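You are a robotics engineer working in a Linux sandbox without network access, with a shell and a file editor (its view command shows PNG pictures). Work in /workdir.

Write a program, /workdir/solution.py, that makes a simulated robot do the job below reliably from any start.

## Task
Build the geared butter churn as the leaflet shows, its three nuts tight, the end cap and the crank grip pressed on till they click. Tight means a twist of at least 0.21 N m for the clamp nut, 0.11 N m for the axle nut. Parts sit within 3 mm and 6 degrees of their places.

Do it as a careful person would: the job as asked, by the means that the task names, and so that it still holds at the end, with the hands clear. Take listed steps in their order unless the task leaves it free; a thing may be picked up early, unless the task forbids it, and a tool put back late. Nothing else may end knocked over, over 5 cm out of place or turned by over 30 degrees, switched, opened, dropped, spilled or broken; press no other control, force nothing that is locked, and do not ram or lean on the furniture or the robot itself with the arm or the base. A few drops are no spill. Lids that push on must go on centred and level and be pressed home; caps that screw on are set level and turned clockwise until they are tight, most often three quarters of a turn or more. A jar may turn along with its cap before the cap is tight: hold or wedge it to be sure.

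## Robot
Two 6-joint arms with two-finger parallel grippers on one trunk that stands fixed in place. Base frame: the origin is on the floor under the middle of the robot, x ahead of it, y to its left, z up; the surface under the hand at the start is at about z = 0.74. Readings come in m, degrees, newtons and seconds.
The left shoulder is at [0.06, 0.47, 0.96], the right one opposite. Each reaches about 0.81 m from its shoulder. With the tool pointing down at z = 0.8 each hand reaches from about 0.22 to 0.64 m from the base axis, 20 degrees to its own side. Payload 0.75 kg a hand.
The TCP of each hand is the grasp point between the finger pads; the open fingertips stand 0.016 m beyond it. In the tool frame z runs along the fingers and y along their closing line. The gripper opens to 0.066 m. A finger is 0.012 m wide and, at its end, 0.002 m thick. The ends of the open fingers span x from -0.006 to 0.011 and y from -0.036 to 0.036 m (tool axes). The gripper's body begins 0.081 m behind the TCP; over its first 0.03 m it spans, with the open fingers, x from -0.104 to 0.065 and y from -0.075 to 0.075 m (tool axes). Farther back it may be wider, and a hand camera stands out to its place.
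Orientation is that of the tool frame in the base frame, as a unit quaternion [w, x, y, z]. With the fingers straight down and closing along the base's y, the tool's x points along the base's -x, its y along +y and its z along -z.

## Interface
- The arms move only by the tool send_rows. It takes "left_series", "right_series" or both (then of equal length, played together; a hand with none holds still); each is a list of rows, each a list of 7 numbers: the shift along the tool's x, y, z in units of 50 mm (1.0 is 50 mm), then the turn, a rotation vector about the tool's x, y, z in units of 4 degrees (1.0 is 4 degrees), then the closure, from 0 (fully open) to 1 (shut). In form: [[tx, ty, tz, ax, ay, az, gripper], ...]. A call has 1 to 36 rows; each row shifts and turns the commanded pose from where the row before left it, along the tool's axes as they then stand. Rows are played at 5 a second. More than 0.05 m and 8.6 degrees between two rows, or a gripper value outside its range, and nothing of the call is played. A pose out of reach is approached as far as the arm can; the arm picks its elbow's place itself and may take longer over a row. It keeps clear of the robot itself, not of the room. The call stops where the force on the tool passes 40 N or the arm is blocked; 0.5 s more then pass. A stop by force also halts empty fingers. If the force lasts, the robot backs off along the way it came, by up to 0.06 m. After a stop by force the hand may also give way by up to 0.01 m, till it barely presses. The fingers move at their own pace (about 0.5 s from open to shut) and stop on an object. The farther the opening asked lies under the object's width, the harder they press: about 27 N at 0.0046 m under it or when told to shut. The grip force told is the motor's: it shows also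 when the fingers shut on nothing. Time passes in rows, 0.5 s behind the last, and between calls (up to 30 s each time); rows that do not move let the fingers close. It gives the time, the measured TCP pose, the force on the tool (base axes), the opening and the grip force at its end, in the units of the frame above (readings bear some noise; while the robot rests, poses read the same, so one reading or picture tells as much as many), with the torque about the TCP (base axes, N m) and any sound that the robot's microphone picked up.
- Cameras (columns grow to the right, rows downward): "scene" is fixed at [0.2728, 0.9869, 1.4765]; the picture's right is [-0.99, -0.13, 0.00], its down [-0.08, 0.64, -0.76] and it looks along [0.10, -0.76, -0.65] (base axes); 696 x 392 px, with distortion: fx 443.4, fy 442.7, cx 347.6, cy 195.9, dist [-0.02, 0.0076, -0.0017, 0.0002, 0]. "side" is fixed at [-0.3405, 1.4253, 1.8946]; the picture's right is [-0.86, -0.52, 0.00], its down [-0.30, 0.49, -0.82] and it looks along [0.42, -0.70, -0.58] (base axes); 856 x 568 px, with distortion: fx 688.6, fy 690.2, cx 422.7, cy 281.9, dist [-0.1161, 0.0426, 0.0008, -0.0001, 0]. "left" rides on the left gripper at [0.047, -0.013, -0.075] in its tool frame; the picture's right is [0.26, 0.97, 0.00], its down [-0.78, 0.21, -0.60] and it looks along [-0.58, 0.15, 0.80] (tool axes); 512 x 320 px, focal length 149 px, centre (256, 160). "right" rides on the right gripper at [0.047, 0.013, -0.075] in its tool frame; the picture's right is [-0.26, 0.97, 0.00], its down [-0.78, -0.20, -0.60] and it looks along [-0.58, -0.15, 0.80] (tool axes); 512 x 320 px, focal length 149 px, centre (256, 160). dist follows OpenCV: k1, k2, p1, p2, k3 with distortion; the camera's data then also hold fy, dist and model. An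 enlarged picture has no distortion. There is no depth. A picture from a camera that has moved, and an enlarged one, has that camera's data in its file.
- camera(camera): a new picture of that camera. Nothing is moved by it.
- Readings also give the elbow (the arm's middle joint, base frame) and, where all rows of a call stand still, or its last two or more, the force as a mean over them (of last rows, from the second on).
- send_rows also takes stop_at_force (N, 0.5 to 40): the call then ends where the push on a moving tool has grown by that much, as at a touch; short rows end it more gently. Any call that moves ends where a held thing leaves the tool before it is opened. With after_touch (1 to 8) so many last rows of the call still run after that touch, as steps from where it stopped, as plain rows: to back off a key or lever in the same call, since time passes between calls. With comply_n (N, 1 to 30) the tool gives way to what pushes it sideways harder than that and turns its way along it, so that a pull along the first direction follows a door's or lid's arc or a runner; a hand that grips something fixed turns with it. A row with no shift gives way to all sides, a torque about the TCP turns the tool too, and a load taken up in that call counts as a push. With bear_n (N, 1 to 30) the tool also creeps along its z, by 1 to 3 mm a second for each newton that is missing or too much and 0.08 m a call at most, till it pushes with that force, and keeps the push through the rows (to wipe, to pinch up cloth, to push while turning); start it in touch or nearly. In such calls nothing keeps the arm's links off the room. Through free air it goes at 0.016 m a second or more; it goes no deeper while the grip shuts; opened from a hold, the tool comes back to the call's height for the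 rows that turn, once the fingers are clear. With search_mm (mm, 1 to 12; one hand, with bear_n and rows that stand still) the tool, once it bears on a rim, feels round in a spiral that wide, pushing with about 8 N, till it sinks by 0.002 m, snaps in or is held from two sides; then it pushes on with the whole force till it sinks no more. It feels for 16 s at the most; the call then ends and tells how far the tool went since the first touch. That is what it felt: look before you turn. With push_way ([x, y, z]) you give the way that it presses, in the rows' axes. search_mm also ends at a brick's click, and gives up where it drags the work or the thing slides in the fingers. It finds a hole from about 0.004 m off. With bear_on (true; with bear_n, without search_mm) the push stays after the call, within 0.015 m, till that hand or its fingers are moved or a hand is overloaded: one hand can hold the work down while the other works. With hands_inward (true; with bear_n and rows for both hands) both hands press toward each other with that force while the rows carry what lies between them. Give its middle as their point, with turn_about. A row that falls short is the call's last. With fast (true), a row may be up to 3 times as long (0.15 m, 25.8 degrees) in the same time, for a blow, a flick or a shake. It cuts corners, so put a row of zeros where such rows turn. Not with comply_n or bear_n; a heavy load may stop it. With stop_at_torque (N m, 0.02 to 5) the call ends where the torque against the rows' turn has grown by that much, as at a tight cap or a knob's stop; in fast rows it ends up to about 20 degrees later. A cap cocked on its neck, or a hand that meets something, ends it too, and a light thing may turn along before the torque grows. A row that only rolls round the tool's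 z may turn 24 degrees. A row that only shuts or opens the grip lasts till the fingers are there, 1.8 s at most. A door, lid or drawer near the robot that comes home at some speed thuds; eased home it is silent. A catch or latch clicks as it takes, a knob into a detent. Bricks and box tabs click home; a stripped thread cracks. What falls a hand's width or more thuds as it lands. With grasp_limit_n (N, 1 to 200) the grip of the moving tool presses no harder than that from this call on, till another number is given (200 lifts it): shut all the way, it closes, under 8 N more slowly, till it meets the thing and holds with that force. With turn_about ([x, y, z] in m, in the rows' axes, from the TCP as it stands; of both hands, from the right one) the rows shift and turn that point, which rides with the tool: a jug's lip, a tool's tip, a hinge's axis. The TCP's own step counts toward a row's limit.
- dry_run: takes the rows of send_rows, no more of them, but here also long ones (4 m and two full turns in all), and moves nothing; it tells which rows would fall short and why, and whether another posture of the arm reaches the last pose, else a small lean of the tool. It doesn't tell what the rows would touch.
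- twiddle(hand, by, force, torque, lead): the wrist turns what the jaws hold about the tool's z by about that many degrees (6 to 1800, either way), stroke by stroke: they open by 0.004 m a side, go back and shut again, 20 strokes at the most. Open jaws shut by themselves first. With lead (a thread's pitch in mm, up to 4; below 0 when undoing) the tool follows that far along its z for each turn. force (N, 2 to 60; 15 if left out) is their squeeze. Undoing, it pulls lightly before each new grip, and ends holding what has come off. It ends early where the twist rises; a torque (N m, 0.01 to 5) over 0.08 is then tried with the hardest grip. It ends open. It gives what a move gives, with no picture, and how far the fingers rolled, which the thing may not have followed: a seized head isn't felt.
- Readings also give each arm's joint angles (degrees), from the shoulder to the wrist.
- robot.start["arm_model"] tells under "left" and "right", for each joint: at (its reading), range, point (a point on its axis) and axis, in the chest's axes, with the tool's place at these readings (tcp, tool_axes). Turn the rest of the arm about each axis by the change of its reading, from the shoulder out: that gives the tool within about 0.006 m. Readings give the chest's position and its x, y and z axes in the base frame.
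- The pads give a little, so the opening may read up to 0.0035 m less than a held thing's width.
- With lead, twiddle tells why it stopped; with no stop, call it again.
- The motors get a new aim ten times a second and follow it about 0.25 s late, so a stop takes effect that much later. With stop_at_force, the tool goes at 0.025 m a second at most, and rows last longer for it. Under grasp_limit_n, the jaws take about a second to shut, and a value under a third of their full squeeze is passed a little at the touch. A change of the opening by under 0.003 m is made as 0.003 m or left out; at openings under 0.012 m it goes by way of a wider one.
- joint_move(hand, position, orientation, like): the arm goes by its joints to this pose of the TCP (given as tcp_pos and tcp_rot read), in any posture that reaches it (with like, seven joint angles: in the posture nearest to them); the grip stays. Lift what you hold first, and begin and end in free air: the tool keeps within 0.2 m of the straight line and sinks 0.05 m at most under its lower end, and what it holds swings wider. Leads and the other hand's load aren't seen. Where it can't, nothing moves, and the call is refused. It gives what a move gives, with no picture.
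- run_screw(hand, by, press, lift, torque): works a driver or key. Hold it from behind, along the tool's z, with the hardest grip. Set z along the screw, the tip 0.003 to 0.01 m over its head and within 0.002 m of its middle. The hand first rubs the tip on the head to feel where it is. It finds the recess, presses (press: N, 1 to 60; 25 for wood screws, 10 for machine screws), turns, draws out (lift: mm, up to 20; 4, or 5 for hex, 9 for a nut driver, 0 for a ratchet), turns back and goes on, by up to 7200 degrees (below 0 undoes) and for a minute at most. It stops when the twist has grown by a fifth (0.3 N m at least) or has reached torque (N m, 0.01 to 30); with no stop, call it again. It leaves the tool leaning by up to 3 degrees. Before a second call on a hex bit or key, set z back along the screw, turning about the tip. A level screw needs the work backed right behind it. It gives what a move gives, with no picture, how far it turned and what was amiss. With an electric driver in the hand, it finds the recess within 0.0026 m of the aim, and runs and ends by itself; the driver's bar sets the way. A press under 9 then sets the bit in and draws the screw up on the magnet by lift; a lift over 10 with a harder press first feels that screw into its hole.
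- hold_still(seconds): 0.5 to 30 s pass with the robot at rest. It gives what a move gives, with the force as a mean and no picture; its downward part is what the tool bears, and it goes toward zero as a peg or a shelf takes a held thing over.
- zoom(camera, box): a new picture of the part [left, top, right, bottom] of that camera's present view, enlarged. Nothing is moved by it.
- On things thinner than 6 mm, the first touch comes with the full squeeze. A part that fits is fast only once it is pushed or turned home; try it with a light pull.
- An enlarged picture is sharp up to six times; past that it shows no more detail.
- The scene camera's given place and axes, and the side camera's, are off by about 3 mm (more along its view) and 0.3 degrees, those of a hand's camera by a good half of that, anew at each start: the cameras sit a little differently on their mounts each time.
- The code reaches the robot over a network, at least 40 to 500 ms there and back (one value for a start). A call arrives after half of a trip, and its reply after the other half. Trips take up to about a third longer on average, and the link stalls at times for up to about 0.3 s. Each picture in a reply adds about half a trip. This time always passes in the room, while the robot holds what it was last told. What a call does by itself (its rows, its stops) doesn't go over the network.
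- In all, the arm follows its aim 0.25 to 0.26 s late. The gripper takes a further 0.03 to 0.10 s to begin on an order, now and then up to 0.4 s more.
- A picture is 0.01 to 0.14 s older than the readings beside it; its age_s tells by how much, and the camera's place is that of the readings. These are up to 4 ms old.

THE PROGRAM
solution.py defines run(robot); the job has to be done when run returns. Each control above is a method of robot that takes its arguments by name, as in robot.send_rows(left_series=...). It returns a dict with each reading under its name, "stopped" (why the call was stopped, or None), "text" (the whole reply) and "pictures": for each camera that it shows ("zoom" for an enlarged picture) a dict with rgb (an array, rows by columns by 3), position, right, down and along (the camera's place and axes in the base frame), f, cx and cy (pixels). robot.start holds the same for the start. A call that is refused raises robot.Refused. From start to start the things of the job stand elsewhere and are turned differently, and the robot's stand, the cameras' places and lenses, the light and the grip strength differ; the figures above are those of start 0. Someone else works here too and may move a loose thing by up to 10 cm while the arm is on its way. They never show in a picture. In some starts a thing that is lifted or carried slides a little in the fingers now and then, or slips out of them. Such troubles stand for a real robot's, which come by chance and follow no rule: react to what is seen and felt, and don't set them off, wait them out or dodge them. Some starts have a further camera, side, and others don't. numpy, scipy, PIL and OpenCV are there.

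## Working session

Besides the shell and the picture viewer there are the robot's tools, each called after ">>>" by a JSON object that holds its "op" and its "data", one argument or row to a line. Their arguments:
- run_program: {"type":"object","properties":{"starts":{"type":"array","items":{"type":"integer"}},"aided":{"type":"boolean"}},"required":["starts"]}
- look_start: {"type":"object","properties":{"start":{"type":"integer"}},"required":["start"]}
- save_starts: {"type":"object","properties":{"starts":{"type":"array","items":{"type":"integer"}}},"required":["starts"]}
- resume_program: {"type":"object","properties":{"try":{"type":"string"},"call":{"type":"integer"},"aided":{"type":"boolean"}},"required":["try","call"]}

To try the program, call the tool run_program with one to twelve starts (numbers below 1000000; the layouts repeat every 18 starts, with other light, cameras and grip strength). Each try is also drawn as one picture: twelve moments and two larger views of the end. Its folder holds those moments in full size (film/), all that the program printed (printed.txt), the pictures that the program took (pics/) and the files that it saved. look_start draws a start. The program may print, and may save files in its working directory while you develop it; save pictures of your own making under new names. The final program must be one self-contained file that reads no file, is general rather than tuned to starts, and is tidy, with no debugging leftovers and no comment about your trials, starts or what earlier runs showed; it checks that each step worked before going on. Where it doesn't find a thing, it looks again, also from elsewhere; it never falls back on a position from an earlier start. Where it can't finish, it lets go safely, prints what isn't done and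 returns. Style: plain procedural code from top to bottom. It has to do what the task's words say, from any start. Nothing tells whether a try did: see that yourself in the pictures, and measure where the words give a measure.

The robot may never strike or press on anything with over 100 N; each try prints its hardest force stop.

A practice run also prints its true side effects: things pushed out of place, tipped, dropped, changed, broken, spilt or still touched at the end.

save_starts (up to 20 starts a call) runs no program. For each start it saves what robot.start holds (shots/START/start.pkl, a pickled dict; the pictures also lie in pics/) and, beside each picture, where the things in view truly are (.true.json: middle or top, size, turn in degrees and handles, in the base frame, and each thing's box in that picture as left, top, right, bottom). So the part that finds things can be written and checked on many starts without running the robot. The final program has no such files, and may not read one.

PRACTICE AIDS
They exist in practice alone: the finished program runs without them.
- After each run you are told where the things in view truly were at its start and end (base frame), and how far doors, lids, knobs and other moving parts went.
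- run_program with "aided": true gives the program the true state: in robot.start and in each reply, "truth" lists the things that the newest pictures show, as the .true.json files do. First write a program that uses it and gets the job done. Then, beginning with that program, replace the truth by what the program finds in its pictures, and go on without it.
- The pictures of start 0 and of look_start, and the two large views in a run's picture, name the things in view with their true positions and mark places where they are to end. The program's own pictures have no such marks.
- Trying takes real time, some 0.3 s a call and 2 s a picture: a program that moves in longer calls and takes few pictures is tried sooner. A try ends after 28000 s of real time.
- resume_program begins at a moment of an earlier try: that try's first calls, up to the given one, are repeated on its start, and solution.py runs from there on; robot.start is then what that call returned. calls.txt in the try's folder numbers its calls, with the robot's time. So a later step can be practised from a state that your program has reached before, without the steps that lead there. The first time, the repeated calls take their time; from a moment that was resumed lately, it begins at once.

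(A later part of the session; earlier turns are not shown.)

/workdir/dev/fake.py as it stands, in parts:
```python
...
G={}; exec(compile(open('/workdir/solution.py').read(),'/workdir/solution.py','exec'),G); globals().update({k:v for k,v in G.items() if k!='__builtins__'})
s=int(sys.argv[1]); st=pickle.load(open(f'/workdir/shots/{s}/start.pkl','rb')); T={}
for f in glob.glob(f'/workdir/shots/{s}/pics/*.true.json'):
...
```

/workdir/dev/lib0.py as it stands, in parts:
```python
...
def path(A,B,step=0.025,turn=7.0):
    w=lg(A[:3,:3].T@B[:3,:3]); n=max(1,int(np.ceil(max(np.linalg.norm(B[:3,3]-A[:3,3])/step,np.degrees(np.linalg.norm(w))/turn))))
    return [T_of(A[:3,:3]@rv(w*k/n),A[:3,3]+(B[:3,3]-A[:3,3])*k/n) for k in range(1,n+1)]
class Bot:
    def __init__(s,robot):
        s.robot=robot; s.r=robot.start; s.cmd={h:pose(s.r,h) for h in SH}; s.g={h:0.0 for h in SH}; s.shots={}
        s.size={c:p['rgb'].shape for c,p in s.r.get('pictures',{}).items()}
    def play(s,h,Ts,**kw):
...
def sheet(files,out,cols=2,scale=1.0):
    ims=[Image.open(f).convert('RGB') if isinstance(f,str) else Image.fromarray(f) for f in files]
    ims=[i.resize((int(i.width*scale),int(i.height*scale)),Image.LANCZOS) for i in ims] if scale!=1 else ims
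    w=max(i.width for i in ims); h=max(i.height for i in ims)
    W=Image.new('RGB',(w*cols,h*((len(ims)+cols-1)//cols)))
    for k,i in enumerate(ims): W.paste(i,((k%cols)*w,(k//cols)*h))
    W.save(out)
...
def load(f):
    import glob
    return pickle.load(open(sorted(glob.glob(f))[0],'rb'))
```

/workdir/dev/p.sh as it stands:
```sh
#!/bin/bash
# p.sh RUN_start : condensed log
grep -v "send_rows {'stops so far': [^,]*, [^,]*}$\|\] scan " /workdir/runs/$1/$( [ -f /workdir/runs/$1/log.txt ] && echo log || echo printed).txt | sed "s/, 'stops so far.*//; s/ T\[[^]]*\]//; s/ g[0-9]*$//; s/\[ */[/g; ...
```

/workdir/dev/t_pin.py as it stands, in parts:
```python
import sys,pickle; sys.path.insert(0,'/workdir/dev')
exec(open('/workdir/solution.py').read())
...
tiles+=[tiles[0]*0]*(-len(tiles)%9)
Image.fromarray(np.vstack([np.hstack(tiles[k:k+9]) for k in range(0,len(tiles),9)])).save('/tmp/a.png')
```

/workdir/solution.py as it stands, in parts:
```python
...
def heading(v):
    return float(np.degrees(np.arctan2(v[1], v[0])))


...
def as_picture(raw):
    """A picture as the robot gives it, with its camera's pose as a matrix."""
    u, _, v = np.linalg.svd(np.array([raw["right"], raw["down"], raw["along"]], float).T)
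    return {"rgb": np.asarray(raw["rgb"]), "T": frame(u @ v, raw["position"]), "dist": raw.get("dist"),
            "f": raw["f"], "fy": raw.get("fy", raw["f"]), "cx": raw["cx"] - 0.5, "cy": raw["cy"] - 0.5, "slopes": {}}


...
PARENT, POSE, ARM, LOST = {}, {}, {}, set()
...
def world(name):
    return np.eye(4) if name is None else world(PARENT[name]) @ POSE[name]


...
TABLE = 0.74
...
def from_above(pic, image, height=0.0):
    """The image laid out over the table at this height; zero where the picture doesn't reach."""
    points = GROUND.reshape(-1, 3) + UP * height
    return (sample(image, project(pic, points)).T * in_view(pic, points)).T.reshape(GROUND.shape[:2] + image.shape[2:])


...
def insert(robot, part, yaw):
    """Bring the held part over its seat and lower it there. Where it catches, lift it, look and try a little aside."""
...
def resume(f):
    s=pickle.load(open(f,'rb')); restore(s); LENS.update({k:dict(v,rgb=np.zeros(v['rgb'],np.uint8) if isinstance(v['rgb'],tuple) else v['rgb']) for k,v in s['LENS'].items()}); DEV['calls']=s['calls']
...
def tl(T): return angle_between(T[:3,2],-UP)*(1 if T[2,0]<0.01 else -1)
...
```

>>> {"op": "run_program", "data": {
  "starts": [34,35,36,37,38,39,40,41,42,43,44,45],
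  "aided": true
}}

```text
start 34: the program ran to its end; ended at 1893 s after 1274 calls; force stops 0; side effects: none; picture: runs/037_start34/film.png
truly, at the start (base frame, m): churn stand middle [0.439, 0.091, 0.814], turned -99.0 degrees; churn jar middle [0.558, 0.271, 0.795], turned -159.0 degrees; churn paddle middle [0.352, 0.46, 0.816], turned -22.0 degrees; seal ring middle [0.309, 0.324, 0.746], turned -75.0 degrees; gear plate middle [0.515, -0.115, 0.771], turned -84.0 degrees; shaft bush middle [0.337, -0.035, 0.748], turned 84.0 degrees; small gear middle [0.322, 0.128, 0.749], turned 8.0 degrees; large gear middle [0.313, -0.291, 0.754], turned -170.0 degrees; clamp nut middle [0.436, 0.246, 0.748], turned -178.0 degrees; clamp nut middle [0.404, -0.173, 0.748], turned 171.0 degrees; axle nut middle [0.393, -0.275, 0.748], turned -155.0 degrees; end cap middle [0.654, 0.349, 0.747], turned -66.0 degrees; crank grip middle [0.307, -0.106, 0.751], turned -167.0 degrees
truly, at the end (base frame, m): churn stand middle [0.427, 0.178, 0.814], turned -83.0 degrees; churn jar middle [0.426, 0.179, 0.809], turned -168.0 degrees; churn paddle middle [0.426, 0.178, 0.836], turned -53.0 degrees; seal ring middle [0.426, 0.178, 0.862], turned -121.0 degrees; gear plate middle [0.42, 0.177, 0.892], turned 97.0 degrees; shaft bush middle [0.427, 0.178, 0.876], turned 118.0 degrees; small gear middle [0.427, 0.178, 0.893], turned 37.0 degrees; large gear middle [0.377, 0.172, 0.898], turned 141.0 degrees; clamp nut middle [0.417, 0.25, 0.882], turned 126.0 degrees; clamp nut middle [0.436, 0.107, 0.882], turned 156.0 degrees; axle nut middle [0.376, 0.172, 0.921], turned -113.0 degrees; end cap middle [0.426, 0.178, 0.911], turned -89.0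 degrees; crank grip middle [0.36, 0.151, 0.916], turned 68.0 degrees
real 3083; 1x the bush doesn't go on; 1x the large gear lies otherwise than it seemed

start 35: the program ran to its end; ended at 818 s after 665 calls; force stops 0; side effects: churn lid is still touched; picture: runs/037_start35/film.png
truly, at the start (base frame, m): churn stand middle [0.528, 0.04, 0.814], turned -107.0 degrees; churn jar middle [0.641, 0.235, 0.795], turned 117.0 degrees; churn paddle middle [0.457, 0.412, 0.816], turned -94.0 degrees; seal ring middle [0.39, 0.236, 0.746], turned 68.0 degrees; gear plate middle [0.562, -0.183, 0.771], turned -87.0 degrees; shaft bush middle [0.309, -0.009, 0.748], turned 13.0 degrees; small gear middle [0.621, -0.359, 0.749], turned -61.0 degrees; large gear middle [0.373, -0.235, 0.754], turned -62.0 degrees; clamp nut middle [0.671, 0.119, 0.748], turned -68.0 degrees; clamp nut middle [0.323, 0.088, 0.748], turned -162.0 degrees; axle nut middle [0.659, 0.062, 0.748], turned -147.0 degrees; end cap middle [0.401, 0.342, 0.747], turned -141.0 degrees; crank grip middle [0.404, -0.113, 0.751], turned 132.0 degrees
truly, at the end (base frame, m): churn stand middle [0.539, 0.353, 0.814], turned -91.0 degrees; churn jar middle [0.539, 0.352, 0.809], turned 65.0 degrees; churn paddle middle [0.539, 0.352, 0.836], turned -98.0 degrees; seal ring middle [0.54, 0.352, 0.862], turned 158.0 degrees; gear plate middle [0.154, 0.147, 0.086], turned -57.0 degrees; shaft bush middle [0.309, -0.009, 0.748], turned 13.0 degrees; small gear middle [0.621, -0.359, 0.749], turned -61.0 degrees; large gear middle [0.373, -0.235, 0.754], turned -62.0 degrees; clamp nut middle [0.671, 0.119, 0.748], turned -68.0 degrees; clamp nut middle [0.323, 0.088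, 0.748], turned -162.0 degrees; axle nut middle [0.659, 0.062, 0.748], turned -147.0 degrees; end cap middle [0.354, 0.353, 0.747], turned -161.0 degrees; crank grip middle [0.404, -0.113, 0.751], turned 132.0 degrees
real 1022; 1x the gear plate isn't where it was set down; 1x [293 392s] send_rows {'heard': 'thud'}; 3x the gear plate isn't to be seen; 1x Not done: the gear plate on the rods; 1x Not done: the first clamp nut on its rod; 1x Not done: the second clamp nut on its rod; 1x Not done: the first clamp nut tight; 1x Not done: the second clamp nut tight; 1x Not done: the bush in the plate

start 36: the program ran to its end; ended at 1228 s after 1049 calls; force stops 0; side effects: none; picture: runs/037_start36/film.png
truly, at the start (base frame, m): churn stand middle [0.454, 0.229, 0.814], turned -85.0 degrees; churn jar middle [0.627, 0.451, 0.795], turned 114.0 degrees; churn paddle middle [0.422, 0.591, 0.816], turned 21.0 degrees; seal ring middle [0.636, 0.203, 0.746], turned -142.0 degrees; gear plate middle [0.538, 0.028, 0.771], turned -90.0 degrees; shaft bush middle [0.575, 0.347, 0.748], turned 125.0 degrees; small gear middle [0.295, 0.221, 0.749], turned -172.0 degrees; large gear middle [0.361, -0.253, 0.754], turned -15.0 degrees; clamp nut middle [0.311, 0.314, 0.748], turned -61.0 degrees; clamp nut middle [0.397, 0.002, 0.748], turned 97.0 degrees; axle nut middle [0.284, 0.071, 0.748], turned 123.0 degrees; end cap middle [0.387, 0.427, 0.747], turned -54.0 degrees; crank grip middle [0.432, -0.119, 0.751], turned -132.0 degrees; leaflet middle [0.732, -0.122, 0.873], turned -86.0 degrees
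truly, at the end (base frame, m): churn stand middle [0.454, 0.229, 0.814], turned -85.0 degrees; churn jar middle [0.454, 0.229, 0.809], turned 31.0 degrees; churn paddle middle [0.454, 0.23, 0.836], turned -15.0 degrees; seal ring middle [0.454, 0.23, 0.862], turned -144.0 degrees; gear plate middle [0.447, 0.229, 0.892], turned 95.0 degrees; shaft bush middle [0.454, 0.23, 0.876], turned 102.0 degrees; small gear middle [0.454, 0.229, 0.893], turned 165.0 degrees; large gear middle [0.403, 0.225, 0.898], turned 33.0 degrees; clamp nut middle [0.461, 0.158, 0.882], turned -80.0 degrees; clamp nut middle [0.447, 0.301, 0.882], turned 50.0 degrees; axle nut middle [0.403, 0.225, 0.921], turned 170.0 degrees; end cap middle [0.454, 0.23, 0.911], turned -87.0 degrees; crank grip middle [0.388, 0.248, 0.916], turned -61.0 degrees
real 1997; 1x stopped in row 5 (left hand): the held thing left the tool; the comman

start 37: the program ran to its end; ended at 1550 s after 1187 calls; force stops 0; side effects: none; picture: runs/037_start37/film.png
truly, at the start (base frame, m): churn stand middle [0.568, 0.074, 0.814], turned -91.0 degrees; churn jar middle [0.543, 0.241, 0.795], turned -84.0 degrees; churn paddle middle [0.65, 0.438, 0.816], turned 60.0 degrees; seal ring middle [0.371, 0.239, 0.746], turned -112.0 degrees; gear plate middle [0.559, -0.162, 0.771], turned -63.0 degrees; shaft bush middle [0.53, 0.46, 0.748], turned 180.0 degrees; small gear middle [0.396, -0.321, 0.749], turned -39.0 degrees; large gear middle [0.348, -0.062, 0.754], turned 109.0 degrees; clamp nut middle [0.429, 0.139, 0.748], turned 13.0 degrees; clamp nut middle [0.411, 0.051, 0.748], turned -166.0 degrees; axle nut middle [0.507, -0.308, 0.748], turned 65.0 degrees; end cap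 middle [0.535, 0.377, 0.747], turned 42.0 degrees; crank grip middle [0.401, -0.425, 0.751], turned 51.0 degrees
truly, at the end (base frame, m): churn stand middle [0.505, 0.314, 0.814], turned -76.0 degrees; churn jar middle [0.504, 0.313, 0.809], turned -75.0 degrees; churn paddle middle [0.504, 0.313, 0.836], turned 48.0 degrees; seal ring middle [0.504, 0.312, 0.862], turned -5.0 degrees; gear plate middle [0.497, 0.312, 0.892], turned 104.0 degrees; shaft bush middle [0.504, 0.312, 0.876], turned 158.0 degrees; small gear middle [0.504, 0.313, 0.893], turned 38.0 degrees; large gear middle [0.455, 0.301, 0.898], turned 114.0 degrees; clamp nut middle [0.522, 0.244, 0.882], turned 5.0 degrees; clamp nut middle [0.487, 0.384, 0.882], turned 143.0 degrees; axle nut middle [0.455, 0.301, 0.921], turned 166.0 degrees; end cap middle [0.504, 0.313, 0.911], turned 32.0 degrees; crank grip middle [0.43, 0.29, 0.916], turned 37.0 degrees
real 2365; 1x the small gear isn't in the fingers as it should be

start 38: the program ran to its end; ended at 1231 s after 1093 calls; force stops 0; side effects: none; picture: runs/037_start38/film.png
truly, at the start (base frame, m): churn stand middle [0.444, 0.188, 0.814], turned 86.0 degrees; churn jar middle [0.66, 0.293, 0.795], turned -86.0 degrees; churn paddle middle [0.386, 0.534, 0.816], turned -48.0 degrees; seal ring middle [0.41, 0.393, 0.746], turned -87.0 degrees; gear plate middle [0.46, -0.035, 0.771], turned -99.0 degrees; shaft bush middle [0.316, 0.158, 0.748], turned 41.0 degrees; small gear middle [0.311, 0.082, 0.749], turned -93.0 degrees; large gear middle [0.287, -0.061, 0.754], turned -178.0 degrees; clamp nut middle [0.566, 0.047, 0.748], turned -6.0 degrees; clamp nut middle [0.624, 0.118, 0.748],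 turned -112.0 degrees; axle nut middle [0.458, -0.25, 0.748], turned 89.0 degrees; end cap middle [0.606, 0.443, 0.747], turned 135.0 degrees; crank grip middle [0.475, -0.192, 0.751], turned 78.0 degrees
truly, at the end (base frame, m): churn stand middle [0.444, 0.188, 0.814], turned 86.0 degrees; churn jar middle [0.445, 0.189, 0.809], turned -77.0 degrees; churn paddle middle [0.445, 0.189, 0.836], turned -86.0 degrees; seal ring middle [0.445, 0.189, 0.862], turned -124.0 degrees; gear plate middle [0.438, 0.189, 0.892], turned 85.0 degrees; shaft bush middle [0.445, 0.188, 0.876], turned 48.0 degrees; small gear middle [0.445, 0.189, 0.893], turned -86.0 degrees; large gear middle [0.395, 0.193, 0.898], turned 101.0 degrees; clamp nut middle [0.438, 0.117, 0.882], turned -86.0 degrees; clamp nut middle [0.449, 0.26, 0.882], turned -147.0 degrees; axle nut middle [0.394, 0.193, 0.921], turned 137.0 degrees; end cap middle [0.445, 0.189, 0.911], turned 97.0 degrees; crank grip middle [0.368, 0.188, 0.916], turned 18.0 degrees
real 1886; 1x the clamp nut 1 isn't in the fingers

start 39: the program ran to its end; ended at 1241 s after 1078 calls; force stops 0; side effects: none; picture: runs/037_start39/film.png
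truly, at the start (base frame, m): churn stand middle [0.426, 0.159, 0.814], turned -91.0 degrees; churn jar middle [0.515, 0.381, 0.795], turned -151.0 degrees; churn paddle middle [0.551, 0.596, 0.816], turned 15.0 degrees; seal ring middle [0.328, 0.398, 0.746], turned 24.0 degrees; gear plate middle [0.505, -0.041, 0.771], turned -2.0 degrees; shaft bush middle [0.235, 0.243, 0.748], turned -166.0 degrees; small gear middle [0.302, -0.048, 0.749], turned 124.0 degrees; large gear middle [0.53, -0.249, 0.754], turned -78.0 degrees; clamp nut middle [0.324, 0.196, 0.748], turned -59.0 degrees; clamp nut middle [0.544, 0.157, 0.748], turned -35.0 degrees; axle nut middle [0.304, 0.141, 0.748], turned 174.0 degrees; end cap middle [0.352, 0.569, 0.747], turned -57.0 degrees; crank grip middle [0.286, -0.146, 0.751], turned 11.0 degrees; leaflet middle [0.754, -0.101, 0.873], turned -94.0 degrees
truly, at the end (base frame, m): churn stand middle [0.424, 0.159, 0.814], turned -93.0 degrees; churn jar middle [0.425, 0.158, 0.809], turned -175.0 degrees; churn paddle middle [0.425, 0.158, 0.836], turned -33.0 degrees; seal ring middle [0.425, 0.158, 0.862], turned -8.0 degrees; gear plate middle [0.418, 0.158, 0.892], turned 87.0 degrees; shaft bush middle [0.426, 0.158, 0.876], turned 161.0 degrees; small gear middle [0.425, 0.158, 0.893], turned 148.0 degrees; large gear middle [0.374, 0.161, 0.898], turned 43.0 degrees; clamp nut middle [0.421, 0.087, 0.882], turned -135.0 degrees; clamp nut middle [0.427, 0.231, 0.882], turned -94.0 degrees; axle nut middle [0.374, 0.16, 0.921], turned -169.0 degrees; end cap middle [0.425, 0.158, 0.911], turned -108.0 degrees; crank grip middle [0.356, 0.18, 0.916], turned -54.0 degrees
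real 2004; 1x the large gear lies otherwise than it seemed

start 40: the program ran to its end; ended at 1496 s after 1225 calls; force stops 0; side effects: none; picture: runs/037_start40/film.png
truly, at the start (base frame, m): churn stand middle [0.489, -0.007, 0.814], turned -89.0 degrees; churn jar middle [0.596, 0.215, 0.795], turned 52.0 degrees; churn paddle middle [0.519, 0.369, 0.816], turned -179.0 degrees; seal ring middle [0.395, 0.268, 0.746], turned -77.0 degrees; gear plate middle [0.513, -0.197, 0.771], turned -2.0 degrees; shaft bush middle [0.371, 0.117, 0.748], turned 65.0 degrees; small gear middle [0.374, -0.018, 0.749], turned -36.0 degrees; large gear middle [0.462, -0.358, 0.754], turned -86.0 degrees; clamp nut middle [0.65, 0.096, 0.748], turned 35.0 degrees; clamp nut middle [0.358, 0.057, 0.748], turned -46.0 degrees; axle nut middle [0.358, -0.277, 0.748], turned -23.0 degrees; end cap middle [0.36, 0.158, 0.747], turned 78.0 degrees; crank grip middle [0.37, -0.147, 0.751], turned -160.0 degrees
truly, at the end (base frame, m): churn stand middle [0.455, 0.198, 0.814], turned -78.0 degrees; churn jar middle [0.455, 0.197, 0.809], turned -9.0 degrees; churn paddle middle [0.455, 0.197, 0.836], turned 149.0 degrees; seal ring middle [0.455, 0.198, 0.862], turned -93.0 degrees; gear plate middle [0.45, 0.196, 0.892], turned 102.0 degrees; shaft bush middle [0.456, 0.198, 0.876], turned 105.0 degrees; small gear middle [0.455, 0.197, 0.893], turned -29.0 degrees; large gear middle [0.407, 0.187, 0.898], turned 62.0 degrees; clamp nut middle [0.44, 0.268, 0.882], turned -157.0 degrees; clamp nut middle [0.47, 0.128, 0.882], turned -96.0 degrees; axle nut middle [0.407, 0.187, 0.921], turned 48.0 degrees; end cap middle [0.455, 0.197,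 0.911], turned 81.0 degrees; crank grip middle [0.383, 0.2, 0.916], turned -23.0 degrees
real 2243;

start 41: the program ran to its end; ended at 1298 s after 1103 calls; force stops 0; side effects: none; picture: runs/037_start41/film.png
truly, at the start (base frame, m): churn stand middle [0.51, 0.032, 0.814], turned -83.0 degrees; churn jar middle [0.65, 0.228, 0.795], turned 67.0 degrees; churn paddle middle [0.508, 0.371, 0.816], turned 176.0 degrees; seal ring middle [0.314, 0.131, 0.746], turned -170.0 degrees; gear plate middle [0.532, -0.248, 0.771], turned -76.0 degrees; shaft bush middle [0.339, 0.358, 0.748], turned 34.0 degrees; small gear middle [0.37, -0.228, 0.749], turned 71.0 degrees; large gear middle [0.293, -0.162, 0.754], turned 90.0 degrees; clamp nut middle [0.365, -0.011, 0.748], turned -69.0 degrees; clamp nut middle [0.336, 0.284, 0.748], turned 94.0 degrees; axle nut middle [0.372, -0.128, 0.748], turned 114.0 degrees; end cap middle [0.266, 0.034, 0.747], turned 133.0 degrees; crank grip middle [0.482, -0.121, 0.751], turned 7.0 degrees
truly, at the end (base frame, m): churn stand middle [0.435, 0.193, 0.814], turned -62.0 degrees; churn jar middle [0.435, 0.193, 0.809], turned 68.0 degrees; churn paddle middle [0.435, 0.193, 0.836], turned 159.0 degrees; seal ring middle [0.435, 0.193, 0.862], turned -130.0 degrees; gear plate middle [0.429, 0.189, 0.892], turned 119.0 degrees; shaft bush middle [0.434, 0.193, 0.876], turned 52.0 degrees; small gear middle [0.435, 0.193, 0.893], turned 67.0 degrees; large gear middle [0.391, 0.169, 0.898], turned 135.0 degrees; clamp nut middle [0.47, 0.13, 0.882], turned -128.0 degrees; clamp nut middle [0.401, 0.257, 0.882], turned 30.0 degrees; axle nut middle [0.39, 0.168, 0.921], turned 126.0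 degrees; end cap middle [0.435, 0.193, 0.911], turned 131.0 degrees; crank grip middle [0.372, 0.15, 0.916], turned 102.0 degrees
real 1956; 1x the large gear lies otherwise than it seemed

start 42: the program ran to its end; ended at 1641 s after 1137 calls; force stops 0; side effects: none; picture: runs/037_start42/film.png
truly, at the start (base frame, m): churn stand middle [0.5, -0.015, 0.814], turned -87.0 degrees; churn jar middle [0.598, 0.223, 0.795], turned 6.0 degrees; churn paddle middle [0.437, 0.455, 0.816], turned 62.0 degrees; seal ring middle [0.446, 0.316, 0.746], turned 97.0 degrees; gear plate middle [0.518, -0.242, 0.771], turned -55.0 degrees; shaft bush middle [0.634, 0.029, 0.748], turned 110.0 degrees; small gear middle [0.35, -0.085, 0.749], turned 107.0 degrees; large gear middle [0.35, -0.227, 0.754], turned -73.0 degrees; clamp nut middle [0.633, -0.066, 0.748], turned 114.0 degrees; clamp nut middle [0.286, -0.04, 0.748], turned 13.0 degrees; axle nut middle [0.277, -0.32, 0.748], turned -78.0 degrees; end cap middle [0.322, 0.038, 0.747], turned 65.0 degrees; crank grip middle [0.345, -0.402, 0.751], turned -168.0 degrees
truly, at the end (base frame, m): churn stand middle [0.418, 0.284, 0.814], turned -75.0 degrees; churn jar middle [0.418, 0.283, 0.809], turned 71.0 degrees; churn paddle middle [0.417, 0.283, 0.836], turned 44.0 degrees; seal ring middle [0.418, 0.283, 0.862], turned 122.0 degrees; gear plate middle [0.411, 0.282, 0.892], turned 105.0 degrees; shaft bush middle [0.418, 0.283, 0.876], turned -143.0 degrees; small gear middle [0.418, 0.284, 0.893], turned 44.0 degrees; large gear middle [0.368, 0.271, 0.898], turned 60.0 degrees; clamp nut middle [0.4, 0.354, 0.882], turned 44.0 degrees; clamp nut middle [0.436, 0.215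, 0.882], turned -60.0 degrees; axle nut middle [0.368, 0.271, 0.921], turned -30.0 degrees; end cap middle [0.417, 0.283, 0.911], turned 108.0 degrees; crank grip middle [0.345, 0.285, 0.916], turned -86.0 degrees
real 2460;

start 43: the program ran to its end; ended at 1642 s after 1108 calls; force stops 3, the hardest at 40 N; side effects: none; picture: runs/037_start43/film.png
truly, at the start (base frame, m): churn stand middle [0.543, 0.051, 0.814], turned 68.0 degrees; churn jar middle [0.727, 0.158, 0.795], turned 155.0 degrees; churn paddle middle [0.335, 0.523, 0.816], turned 112.0 degrees; seal ring middle [0.494, 0.269, 0.746], turned -161.0 degrees; gear plate middle [0.528, -0.174, 0.771], turned 73.0 degrees; shaft bush middle [0.332, 0.26, 0.748], turned -179.0 degrees; small gear middle [0.417, 0.041, 0.749], turned 170.0 degrees; large gear middle [0.324, 0.004, 0.754], turned 179.0 degrees; clamp nut middle [0.392, 0.4, 0.748], turned -117.0 degrees; clamp nut middle [0.371, 0.132, 0.748], turned -67.0 degrees; axle nut middle [0.357, -0.117, 0.748], turned -131.0 degrees; end cap middle [0.364, 0.344, 0.747], turned 139.0 degrees; crank grip middle [0.472, -0.317, 0.751], turned -174.0 degrees; leaflet middle [0.773, -0.166, 0.873], turned -93.0 degrees
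truly, at the end (base frame, m): churn stand middle [0.521, 0.316, 0.814], turned 98.0 degrees; churn jar middle [0.52, 0.316, 0.809], turned -120.0 degrees; churn paddle middle [0.521, 0.316, 0.836], turned 83.0 degrees; seal ring middle [0.521, 0.316, 0.862], turned 118.0 degrees; gear plate middle [0.515, 0.314, 0.892], turned 98.0 degrees; shaft bush middle [0.521, 0.315, 0.876], turned -159.0 degrees; small gear middle [0.521, 0.316, 0.893], turned 174.0 degrees; large gear middle [0.472, 0.308, 0.898], turned 123.0 degrees; clamp nut middle [0.531, 0.245, 0.882], turned 81.0 degrees; clamp nut middle [0.511, 0.387, 0.882], turned -70.0 degrees; axle nut middle [0.471, 0.308, 0.921], turned -67.0 degrees; end cap middle [0.521, 0.315, 0.911], turned 174.0 degrees; crank grip middle [0.449, 0.293, 0.916], turned 29.0 degrees
real 2485; 1x stopped in row 7 (left hand): the force on the tool passed its limit a; 1x the large gear lies otherwise than it seemed

start 44: the program ran to its end; ended at 1652 s after 1129 calls; force stops 0; side effects: none; picture: runs/037_start44/film.png
truly, at the start (base frame, m): churn stand middle [0.43, 0.05, 0.814], turned -90.0 degrees; churn jar middle [0.596, 0.087, 0.795], turned 86.0 degrees; churn paddle middle [0.397, 0.39, 0.816], turned -7.0 degrees; seal ring middle [0.382, 0.256, 0.746], turned -65.0 degrees; gear plate middle [0.491, -0.242, 0.771], turned -85.0 degrees; shaft bush middle [0.221, 0.048, 0.748], turned -40.0 degrees; small gear middle [0.303, 0.075, 0.749], turned 32.0 degrees; large gear middle [0.289, -0.139, 0.754], turned -10.0 degrees; clamp nut middle [0.555, 0.197, 0.748], turned -23.0 degrees; clamp nut middle [0.523, -0.118, 0.748], turned -108.0 degrees; axle nut middle [0.362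, -0.34, 0.748], turned -46.0 degrees; end cap middle [0.624, 0.328, 0.747], turned -70.0 degrees; crank grip middle [0.408, -0.11, 0.751], turned -41.0 degrees
truly, at the end (base frame, m): churn stand middle [0.447, 0.204, 0.814], turned -96.0 degrees; churn jar middle [0.447, 0.204, 0.809], turned 110.0 degrees; churn paddle middle [0.447, 0.204, 0.836], turned -36.0 degrees; seal ring middle [0.447, 0.205, 0.862], turned -64.0 degrees; gear plate middle [0.44, 0.205, 0.892], turned 85.0 degrees; shaft bush middle [0.447, 0.204, 0.876], turned 128.0 degrees; small gear middle [0.447, 0.205, 0.893], turned 54.0 degrees; large gear middle [0.397, 0.208, 0.898], turned 28.0 degrees; clamp nut middle [0.454, 0.276, 0.882], turned -75.0 degrees; clamp nut middle [0.44, 0.133, 0.882], turned -115.0 degrees; axle nut middle [0.396, 0.209, 0.921], turned 41.0 degrees; end cap middle [0.447, 0.204, 0.911], turned -87.0 degrees; crank grip middle [0.384, 0.232, 0.916], turned -56.0 degrees
real 2522; 1x stopped in row 6 (left hand): the held thing left the tool; the comman

start 45: the program ran to its end; ended at 748 s after 659 calls; force stops 0; side effects: churn seal on the floor; picture: runs/037_start45/film.png
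truly, at the start (base frame, m): churn stand middle [0.576, 0.056, 0.814], turned -125.0 degrees; churn jar middle [0.677, 0.263, 0.795], turned -134.0 degrees; churn paddle middle [0.379, 0.48, 0.816], turned 94.0 degrees; seal ring middle [0.5, 0.35, 0.746], turned -116.0 degrees; gear plate middle [0.594, -0.186, 0.771], turned 81.0 degrees; shaft bush middle [0.355, 0.334, 0.748], turned -34.0 degrees; small gear middle [0.4, 0.139, 0.749], turned -93.0 degrees; large gear middle [0.336, -0.098, 0.754], turned -87.0 degrees; clamp nut middle [0.455, 0.21, 0.748], turned -86.0 degrees; clamp nut middle [0.478, -0.228, 0.748], turned -96.0 degrees; axle nut middle [0.418, -0.025, 0.748], turned -113.0 degrees; end cap middle [0.678, 0.43, 0.747], turned -105.0 degrees; crank grip middle [0.473, -0.092, 0.751], turned 30.0 degrees
truly, at the end (base frame, m): churn stand middle [0.531, 0.359, 0.814], turned -78.0 degrees; churn jar middle [0.532, 0.359, 0.809], turned -158.0 degrees; churn paddle middle [0.532, 0.359, 0.836], turned 81.0 degrees; gear plate middle [0.594, -0.186, 0.771], turned 81.0 degrees; shaft bush middle [0.355, 0.334, 0.748], turned -34.0 degrees; small gear middle [0.4, 0.139, 0.749], turned -93.0 degrees; large gear middle [0.336, -0.098, 0.754], turned -87.0 degrees; clamp nut middle [0.455, 0.21, 0.748], turned -86.0 degrees; clamp nut middle [0.478, -0.228, 0.748], turned -96.0 degrees; axle nut middle [0.418, -0.025, 0.748], turned -113.0 degrees; end cap middle [0.391, 0.602, 0.747], turned -81.0 degrees; crank grip middle [0.473, -0.092, 0.751], turned 30.0 degrees
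real 836; 1x [283 358s] send_rows {'stopped': 'stopped in row 6 (left hand): the he; 1x stopped in row 6 (left hand): the held thing left the tool; the comman; 1x [284 360s] send_rows {'heard': 'thud, thud, thud'}; 3x the seal ring isn't to be seen; 1x Not done: the seal ring on the jar; 1x Not done: the gear plate on the rods; 1x Not done: the first clamp nut on its rod; 1x Not done: the second clamp nut on its rod; 1x Not done: the first clamp nut tight
```

```bash
cd /workdir; dev/p.sh 037_start35 170 | head -24; echo; dev/p.sh 037_start45 170 | head -26; echo;  dev/p.sh 037_start43 170 | grep -B4 -A5 "force on" | head -30
```

```text
[50 54s] surveyed []
[50 54s] STEP 0 real 127
[68 88s] took left jar tilt 9 in hand [2.8 2.3 3.5 -1. -0.3 0.6] w3.3
[78 102s] set down jar [3.6 0. -0. 0. 0. -0.8] [584. 540.] err [8. -18. -0.] yaw -1/117 tilt 0/0
[91 120s] took left paddle tilt -1 in hand [-0.8 -0.8 -1.3 0.5 -0.2 0.1] w6.7
[101 133s] set down paddle [2.6 -0.4 -0. 0. 0. 0.5] [403. 440.] err [5. -10. -1.] yaw -3/-93 tilt 0/0
[114 151s] took left end cap tilt -1 in hand [-0.2 -0.2 0.4 -0.2 -1.5 -0.2] w14.8
[123 162s] set down end cap [-2.3 0.7 0. 0. -0. 0.1] [358. 341.] err [4. -12. 1.] yaw -20/-161 tilt 0/0
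[165 216s] dragged 90 315 mm [-5.1 -9.1 0.2 0. 0. 1.3] [544. 338.] err [5. -15. -3.] yaw 89/-91 tilt 0/0
[165 216s] STEP 1 jar real 299
[178 234s] took left jar tilt -2 in hand [1.6 0.3 0.2 0. -0.3 -0.7] w3.0
[192 254s] lower jar from 12.0 [1. -0.1 -0. -0. -0.2 0.1] F[-0.2, 0.4, -0.8] w3.0
[196 258s] seated jar [0.2 -0.1 -0.3] 0.3 deg err [3. -13. -3.] yaw -51/65 tilt 0/0
[196 258s] STEP 2 paddle real 340
[207 273s] took left paddle tilt 0 in hand [-0.5 0. -0. -0. -0.1 0.2] w6.7
[227 298s] lower paddle from 40.0 [0.8 -0.1 0.2 -0. -0.4 -0.1] F[-1.6, 0.8, 5.7] w6.7
[231 302s] seated paddle [0. -0. -0.] 0.2 deg err [4. -13. -3.] yaw -8/-98 tilt 0/0
[231 302s] STEP 3 seal ring real 385
[242 318s] took left seal ring tilt 0 in hand [2. -0.3 0.7 -0.2 0.3 -0.7] w8.5
[259 339s] lower seal ring from 8.0 [1. -0.2 1. 0.3 -0.3 -0.1] F[5.1, -1.0, 5.0] w8.5
[263 343s] seated seal ring [0.3 -0. 0.4] 0.1 deg err [4. -11. -2.] yaw 90/158 tilt 0/0
[263 343s] STEP 4 gear plate real 432
[278 369s] took right gear plate tilt 30 in hand [1.3 -0.1 0.2 0.8 0. 0.2] w21.1
Setback: the gear plate isn't where it was set down

[57 60s] surveyed []
[57 60s] STEP 0 real 135
[74 90s] took left jar tilt 19 in hand [1.9 4.9 1.6 -1.9 -1.3 2.6] w3.4
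[83 104s] set down jar [3.3 0.2 -0. 0. 0. -1.8] [523. 540.] err [-5. -7. -0.] yaw 1/-114 tilt 0/0
[98 125s] took left seal ring tilt 1 in hand [2.2 -0.2 0.4 -0.6 -0.1 -0.3] w8.4
[106 135s] set down seal ring [-0.4 2.3 0. -0. -0. 0.1] [320. 222.] err [-4. 2. -0.] yaw -37/-153 tilt 0/0
[121 155s] took left end cap tilt 8 in hand [-0.1 -0. -0.9 -0.8 -0.6 1.7] w14.9
[129 168s] set down end cap [3. 0.5 0. 0. 0. -0. ] [383. 601.] err [-8. -1. 1.] yaw 19/-81 tilt 0/0
[162 211s] dragged 100 315 mm [9.5 -229.3 0.2 -0. -0. -15.6] [582. 130.] err [-0. -1. -3.] yaw 78/-101 tilt 0/0
[197 253s] dragged 110 240 mm [-1.1 3.9 0. 0. -0. -0.9] [529. 359.] err [-2. 0. -3.] yaw 102/-78 tilt 0/0
[197 253s] STEP 1 jar real 331
[210 270s] took left jar tilt -1 in hand [1.5 0.9 -0.4 -0.3 -0.2 0.4] w2.8
[226 289s] lower jar from 12.0 [0.2 0.5 -0.6 -0.2 0.1 0.1] F[-10.0, 0.9, -2.1] w2.8
[230 293s] seated jar [0.5 -0.1 -0.4] 0.2 deg err [-2. 1. -3.] yaw -38/-158 tilt 0/0
[230 293s] STEP 2 paddle real 370
[245 311s] took left paddle tilt -1 in hand [0.6 -0.6 0.3 0.3 -0.3 0.2] w6.8
[266 334s] lower paddle from 40.0 [1.4 -0.4 0.4 -0.1 -0.5 0. ] F[-2.7, 0.4, 4.9] w6.8
[270 339s] seated paddle [-0. -0. 0.] 0.2 deg err [-2. 1. -3.] yaw 82/81 tilt 0/0
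[270 339s] STEP 3 seal ring real 417
[282 356s] took left seal ring tilt -1 in hand [-0. -0.5 -0.1 -0. -0.4 -0.5] w8.4
[283 358s] send_rows {'stopped': 'stopped in row 6 (left hand): the held thing left the tool; the commanded p', 'heard': 'thud'}
Setback: stopped in row 6 (left hand): the held thing left the tool; the commanded pose is now the measured one
[283 358s] RECOVER
[284 360s] send_rows {'heard': 'thud, thud, thud'}
Setback: the seal ring isn't to be seen
[408 486s] RECOVER

[71 102s] set down seal ring [1. -0.8 -0. 0. 0. 0. ] [521. 499.] err [9. -6. -0.] yaw 20/-146 tilt 0/0
[112 160s] dragged 100 270 mm [-1.8 -0.9 0.1 0. 0. 4.2] [522. 310.] err [1. -6. -3.] yaw 98/98 tilt 0/0
[112 160s] STEP 1 jar real 219
[127 183s] took left jar tilt 42 in hand [2.5 -8.3 -10.7 6.6 -0.6 -1.3] w4.8
[128 186s] send_rows {'stopped': 'stopped in row 7 (left hand): the force on the tool passed its limit at 40 '}
Setback: stopped in row 7 (left hand): the force on the tool passed its limit at 40 N (the readings are from after the stop); the commanded pose is now the measured one
[128 186s] RECOVER
[130 189s] send_rows {'stopped': 'stopped in row 5 (left hand): the force on the tool passed its limit at 40 '}
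[131 191s] send_rows {'stopped': 'stopped in row 5 (left hand): the force on the tool passed its limit at 40 '}
[144 213s] set down jar [1.7 1.5 -0. -0. -0. -0.4] [502. 102.] err [-1. -3. -0.] yaw 59/-150 tilt 0/0
[160 241s] took left jar tilt -2 in hand [1.5 -1.5 -0. 0.7 0.1 -1.1] w3.3
[178 266s] lower jar from 12.0 [0.1 -1.1 1.4 -0.4 -0. 0.1] F[-2.4, 0.0, -1.4] w3.7
[182 271s] seated jar [0.1 0.4 -0.3] 0.3 deg err [2. -3. -3.] yaw 97/-112 tilt 0/0
[182 271s] STEP 2 paddle real 335
```

```bash
cd /workdir; awk -F'[[ ]' '$2>=263 && $2<=296' runs/037_start35/v.txt | cut -c1-170 | head -30; echo; awk -F'[[ ]' '$2>=112 && $2<=146' runs/037_start43/v.txt | cut -c1-170 | head -20; python3 - <<'E'
import os,glob; os.chdir('/tmp/fake')
exec(open('/workdir/solution.py').read())
for r,lo,hi in (('037_start35',278,296),('037_start45',280,285),('037_start43',120,132)):
  for n,f in sorted((int(os.path.basename(f)[:-4]),f) for f in glob.glob('/workdir/runs/%s/cp/[0-9]*.pkl'%r)):
    if lo<=n<=hi:
        resume(f); h='right' if '35' in r else 'left'; p={'35':'gear plate','45':'seal ring','43':'jar'}[r[-2:]]
        print(r,n,PARENT[p],(world(p)[:3,3]*1e3).round(),round(heading(world(p)[:3,0])),'tool',(world(h)[:3,3]*1e3).round(),round(tl(world(h))),round(heading(-world(h)[:3,0])),ARM[h]['opening'])
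E
```

```text
[263 343s]  o92 left seal ring m0.84 n2139 z2.4 d [ 0.3 -0.4  1.3  0.1 -0.1  0.6] s3
[263 343s] seated seal ring [ 0.3 -0.   0.4] 0.1 deg  err [  4. -11.  -2.] yaw 90/158 tilt 0/0
[263 343s]   truth seal ring [0.54, 0.352, 0.862] yaw 158.0 tilt 0 [0.856, 0.868]
[263 343s] STEP 4 gear plate real 432
[267 356s]  o93 right gear plate m0.17 n1243 z1.8 d [ 6.2 -4.7 -4.2  0.1 -0.9  0. ] s22
[267 356s]     wide m0.65 [  8.  -17.4   4.6   1.3  -2.1  -1.3]
[270 359s]  o94 right gear plate m0.68 n1376 z1.8 d [-0.2 -1.2  0.6  0.1 -0.6 -0. ] s12
[278 369s]  o95 right gear plate m0.74 n1076 z1.4 d [ 0.2 -0.6  0.2  0.5 -0.6 -0.5] s1
[278 369s] took right gear plate tilt 30 in hand [ 1.3 -0.1  0.2  0.8  0.   0.2] w21.1
[280 374s]  o96 right gear plate m0.73 n1097 z1.4 d [ 0.1  0.1 -0.   0.2  0.  -0. ] s1
[291 388s]  o97 right gear plate m0.18 n1161 z1.8 d [ 3.8 -5.5 -0.4 -0.1 -0.   7.1] s8
[291 388s] RECOVER
[293 392s] send_rows {'heard': 'thud'}
[295 396s] scan scene missing ['gear plate']
[296 396s] scan side missing ['gear plate']

[112 160s]  o55 left stand m0.76 n1322 z1.5 d [1.  0.5 1.3 0.  0.2 4.2] s2
[112 160s] dragged 100 270 mm [-1.8 -0.9  0.1  0.   0.   4.2] [522. 310.] err [ 1. -6. -3.] yaw 98/98 tilt 0/0
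[112 160s] STEP 1 jar real 219
[115 168s]  o56 left jar m0.57 n1908 z1.9 d [ -3.5 -10.6  -1.3  -0.5   0.4   0. ] s15
[117 170s]  o57 left jar m0.49 n2659 z2.0 d [ 1.  -0.5 -0.1 -0.  -0.3  0.3] s8
[127 183s]  o58 left jar m0.25 n2413 z1.7 d [-1.4 -2.1 -1.6 -2.3  1.1  0.2] s11
[127 183s]     wide m0.47 [-11.1  -4.9   4.5  -5.2   1.   -3.4]
[127 183s] took left jar tilt 42 in hand [  2.5  -8.3 -10.7   6.6  -0.6  -1.3] w4.8
[128 186s] send_rows {'stopped': 'stopped in row 7 (left hand): the force on the tool passed its limit at 40 '}
[128 186s] RECOVER
[130 189s] send_rows {'stopped': 'stopped in row 5 (left hand): the force on the tool passed its limit at 40 '}
[131 191s] send_rows {'stopped': 'stopped in row 5 (left hand): the force on the tool passed its limit at 40 '}
[134 196s]  o59 left jar m0.49 n2356 z1.7 d [ 0.   0.2 -0.2 -0.1 -0.2  0.3] s8
[136 202s]  o60 left jar m0.49 n2378 z1.7 d [ 0.   0.  -0.1  0.  -0.1  0.2] s3
[144 213s]  o61 left jar m0.52 n1614 z1.6 d [-0.3  1.2 -0.9  0.  -0.1 -0.8] s1
[144 213s]     wide m0.57 [-0.2  1.1 -1.   0.1 -0.2 -3. ]
[144 213s] set down jar [ 1.7  1.5 -0.  -0.  -0.  -0.4] [502. 102.] err [-1. -3. -0.] yaw 59/-150 tilt 0/0
037_start35 278 right [ 561. -208.  749.] -87 tool [ 612. -208.  781.] 30 78 0.0211
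037_start35 288 right [262. 162. 734.] -106 tool [310. 145. 768.] 30 59 0.0211
037_start35 291 None [262. 162. 740.] -106 tool [303. 146. 820.] 30 60 0.0337
037_start35 292 None [262. 162. 740.] -106 tool [304. 146. 821.] 30 60 0.0337
037_start35 296 None [262. 162. 740.] -106 tool [ 294.  126. 1029.] 31 61 0.0455
037_start45 282 left [321. 221. 758.] -36 tool [295. 182. 779.] -1 -37 0.0084
037_start45 283 left [320. 222. 904.] -36 tool [294. 183. 924.] 1 -37 0.0
037_start45 284 None [320. 222. 904.] -36 tool [294. 183. 924.] 1 -37 0.0
037_start43 124 None [725. 155. 740.] -3 tool [734. 201. 844.] 44 -18 0.0218
037_start43 127 left [705. 156. 744.] -6 tool [728. 206. 844.] 42 -19 0.0048
037_start43 128 left [674. 155. 761.] -2 tool [706. 204. 858.] 34 -14 0.0048
037_start43 132 left [614. 189. 938.] -1 tool [ 650.  235. 1036.] 31 -15 0.0048
```

```bash
cd /workdir; rm -f /tmp/a.png; cat > dev/t_edge.py <<'E'
import os,sys; os.chdir('/tmp/fake')
exec(open('/workdir/solution.py').read()); sys.path.insert(0,'/workdir/dev')
from lib0 import sheet
GROUND=np.stack(np.meshgrid(np.arange(0.1,1.0,0.005),np.arange(-0.9,0.95,0.005),[TABLE],indexing="ij"),-1)[:,:,0]
ims=[]
for s in range(18):
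    st=pickle.load(open(f'/workdir/shots/{s}/start.pkl','rb')); pic=as_picture(st['pictures']['scene'])
    im=np.ascontiguousarray(from_above(pic,pic['rgb'])[::-1,::-1]).astype(np.uint8)
    for x in (0.2,0.3): im[int((1.0-x)/0.005)-1,::3]=(255,255,0)
    cv2.putText(im,str(s),(3,14),0,0.5,(0,255,255),1); ims.append(im)
sheet(ims,'/tmp/a.png',4)
E
python3 dev/t_edge.py
```

```text
(no output)
```

View /tmp/a.png

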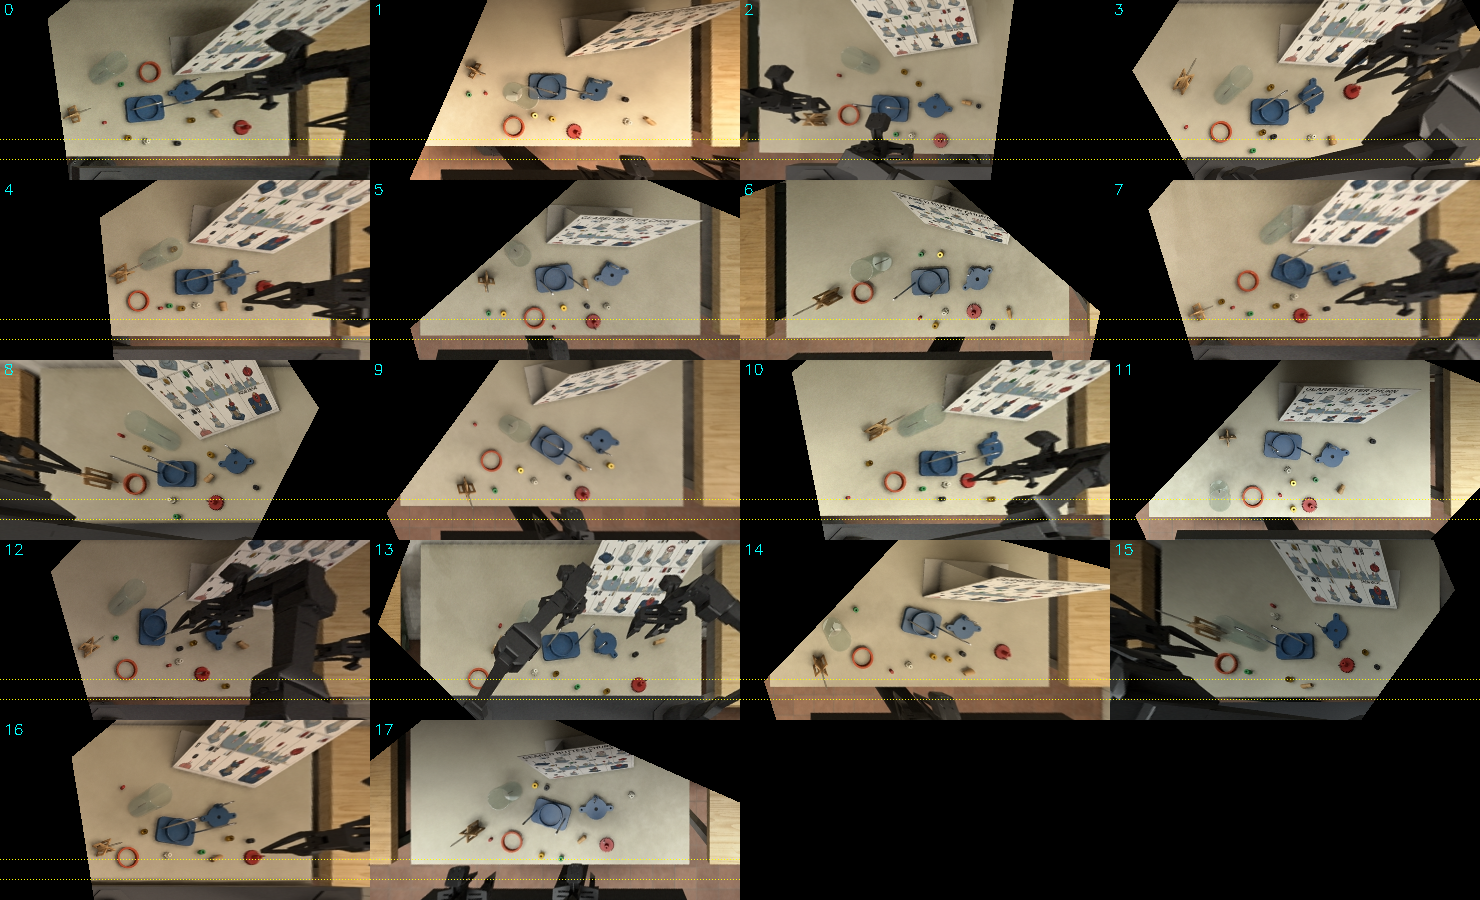

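```bash
cd /workdir; dev/p.sh 037_start34 130 | sed -n '/STEP 9/,/STEP 10/p' | head -24; dev/p.sh 037_start37 130 | sed -n '/STEP 10/,/STEP 11/p' | head -14;  dev/p.sh 037_start38 130 | sed -n '/STEP 5/,/STEP 6/p' | head -12; for r in 36 44; do dev/p.sh 037_start$r 130 | grep -B1 -A4 "stopped'" | grep -v "Setback\|RECOVER" | head -5; done
```

```text
[681 999s] STEP 9 bush real 1481
[698 1024s] took left bush tilt 1 in hand [-1.7 -0.1 -5.2 0.2 -0.2 -0.9] w21.8
[722 1063s] lower bush from 43.0 [-0.8 0.6 4.9 0.1 0.2 -0.1] F[1.7, -2.4, 13.3] w21.8
[731 1077s] lower bush from 4.9 [-0.8 0.4 5.1 0.1 0.2 -0. ] F[-2.2, 2.5, 9.4] w21.8
[740 1090s] lower bush from 5.1 [-1. 0.3 5.5 0.1 0.2 -0.2] F[0.1, -0.2, 12.6] w21.8
[750 1105s] lower bush from 5.5 [-0.9 0.2 5.6 0.1 0.1 -0.6] F[-1.3, 0.3, 12.1] w21.8
[761 1121s] lower bush from 5.6 [-0.8 -0.3 5.7 0.4 0.5 -0.2] F[1.4, -1.9, 12.8] w21.8
[773 1139s] lower bush from 5.7 [-0.7 0.2 5.7 0.1 -0. -0.5] F[2.9, -2.6, 11.2] w21.8
[782 1152s] lower bush from 5.7 [-0.7 0.2 5.7 0.1 -0. -0.4] F[2.5, -3.6, 10.7] w21.8
[794 1170s] lower bush from 5.7 [-0.5 -0.2 6.5 0.1 0.1 -0.4] F[-0.5, -0.4, 10.5] w21.8
[804 1185s] lower bush from 6.5 [-0.8 0.3 6.5 0.2 0.1 -0.4] F[0.7, -1.5, 11.6] w21.8
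[815 1201s] lower bush from 6.5 [-0.8 0.6 6.5 0.1 0. -0.5] F[-0.8, -0.2, 8.9] w21.8
Setback: the bush doesn't go on
[816 1202s] RECOVER
[829 1222s] set down bush [1.2 -0.7 -0. 0. -0. -0.6] [521. 319.] err [-1. 7. -0.] yaw 36/120 tilt 0/0
[844 1242s] took left bush tilt -1 in hand [0.7 -0.1 1. 0.1 0.1 0.2] w22.8
[871 1280s] lower bush from 43.0 [0.1 0.2 1.3 -0.1 0. 0.2] F[1.7, -0.6, 12.3] w22.0
[875 1284s] seated bush [0.2 0.1 0.6] 0.2 deg err [-1. 6. -2.] yaw 18/118 tilt 0/0
[875 1284s] STEP 10 small gear real 2284
[738 950s] STEP 10 small gear real 1439
[753 972s] took right small gear tilt 9 in hand [0. -0.1 -0.5 -0.1 -1. -0.1] w16.6
[762 985s] set down small gear [4.9 0.4 0. -0. -0. -0.2] [365. 40.] err [-3. 5. 0.] yaw 91/1 tilt 0/0
Setback: the small gear isn't in the fingers as it should be
[776 1008s] RECOVER
[791 1032s] set down small gear [2.6 -0.7 -0. 0. 0. -0.1] [343. 39.] err [6. 5. -0.] yaw 91/1 tilt 0/0
[806 1047s] took left small gear tilt -1 in hand [0.4 -0.1 0. 0.1 -0.1 -0.9] w16.6
[830 1076s] lower small gear from 27.0 [0.9 -0.5 0.8 0.2 -0.4 -0.1] F[-2.0, 1.3, 8.0] w16.9
[834 1080s] seated small gear [-0.1 -0.1 0.2] 0.1 deg err [4. 5. -1.] yaw 139/49 tilt 0/0
[834 1080s] STEP 11 end cap real 1590
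[281 332s] STEP 5 clamp nut 1 2.5 real 436
[292 347s] took left clamp nut 1 tilt -1 in hand [0.4 0.1 -0.2 -0.3 0.3 -0.2] w26.9
[306 359s] lower clamp nut 1 from 13.0 [-0.2 -0.1 8.2 -0.5 0.3 -0.1] F[-3.0, 0.8, 3.3] w26.3
[310 363s] seated clamp nut 1 [-0.1 0.4 8.3] 0.1 deg err [-3. 3. -1.] yaw 6/-100 tilt 0/0
[391 461s] run down clamp nut 1 2.6 idle 0.06
[393 464s] STEP 6 clamp nut 2 1.2 real 650
[84 94s] took left jar tilt -2 in hand [1.4 0.9 0.1 -0.2 -0. -1. ] w2.6
[85 97s] send_rows {'stopped': 'stopped in row 5 (left hand): the held thing left the tool; the commanded p'}
[107 123s] took left jar tilt -1 in hand [1.9 0.4 -0. 0. 0. -0.2] w2.6
[123 142s] lower jar from 12.0 [1.1 -0.1 0.1 -0.2 -0.1 -0. ] F[-2.9, 1.5, 1.3] w2.4
[140 207s] took left jar tilt 28 in hand [3.3 -0.7 -3.5 2. -0.2 3.9] w3.2
[141 210s] send_rows {'stopped': 'stopped in row 6 (left hand): the held thing left the tool; the commanded p'}
[159 235s] took left jar tilt 18 in hand [1.3 -2.7 -1.5 0.6 -1.1 -2. ] w3.2
[171 254s] lower jar from 12.0 [-0.9 0.2 -0.8 0. 0.1 0.1] F[-3.9, 2.0, 0.0] w3.2
```

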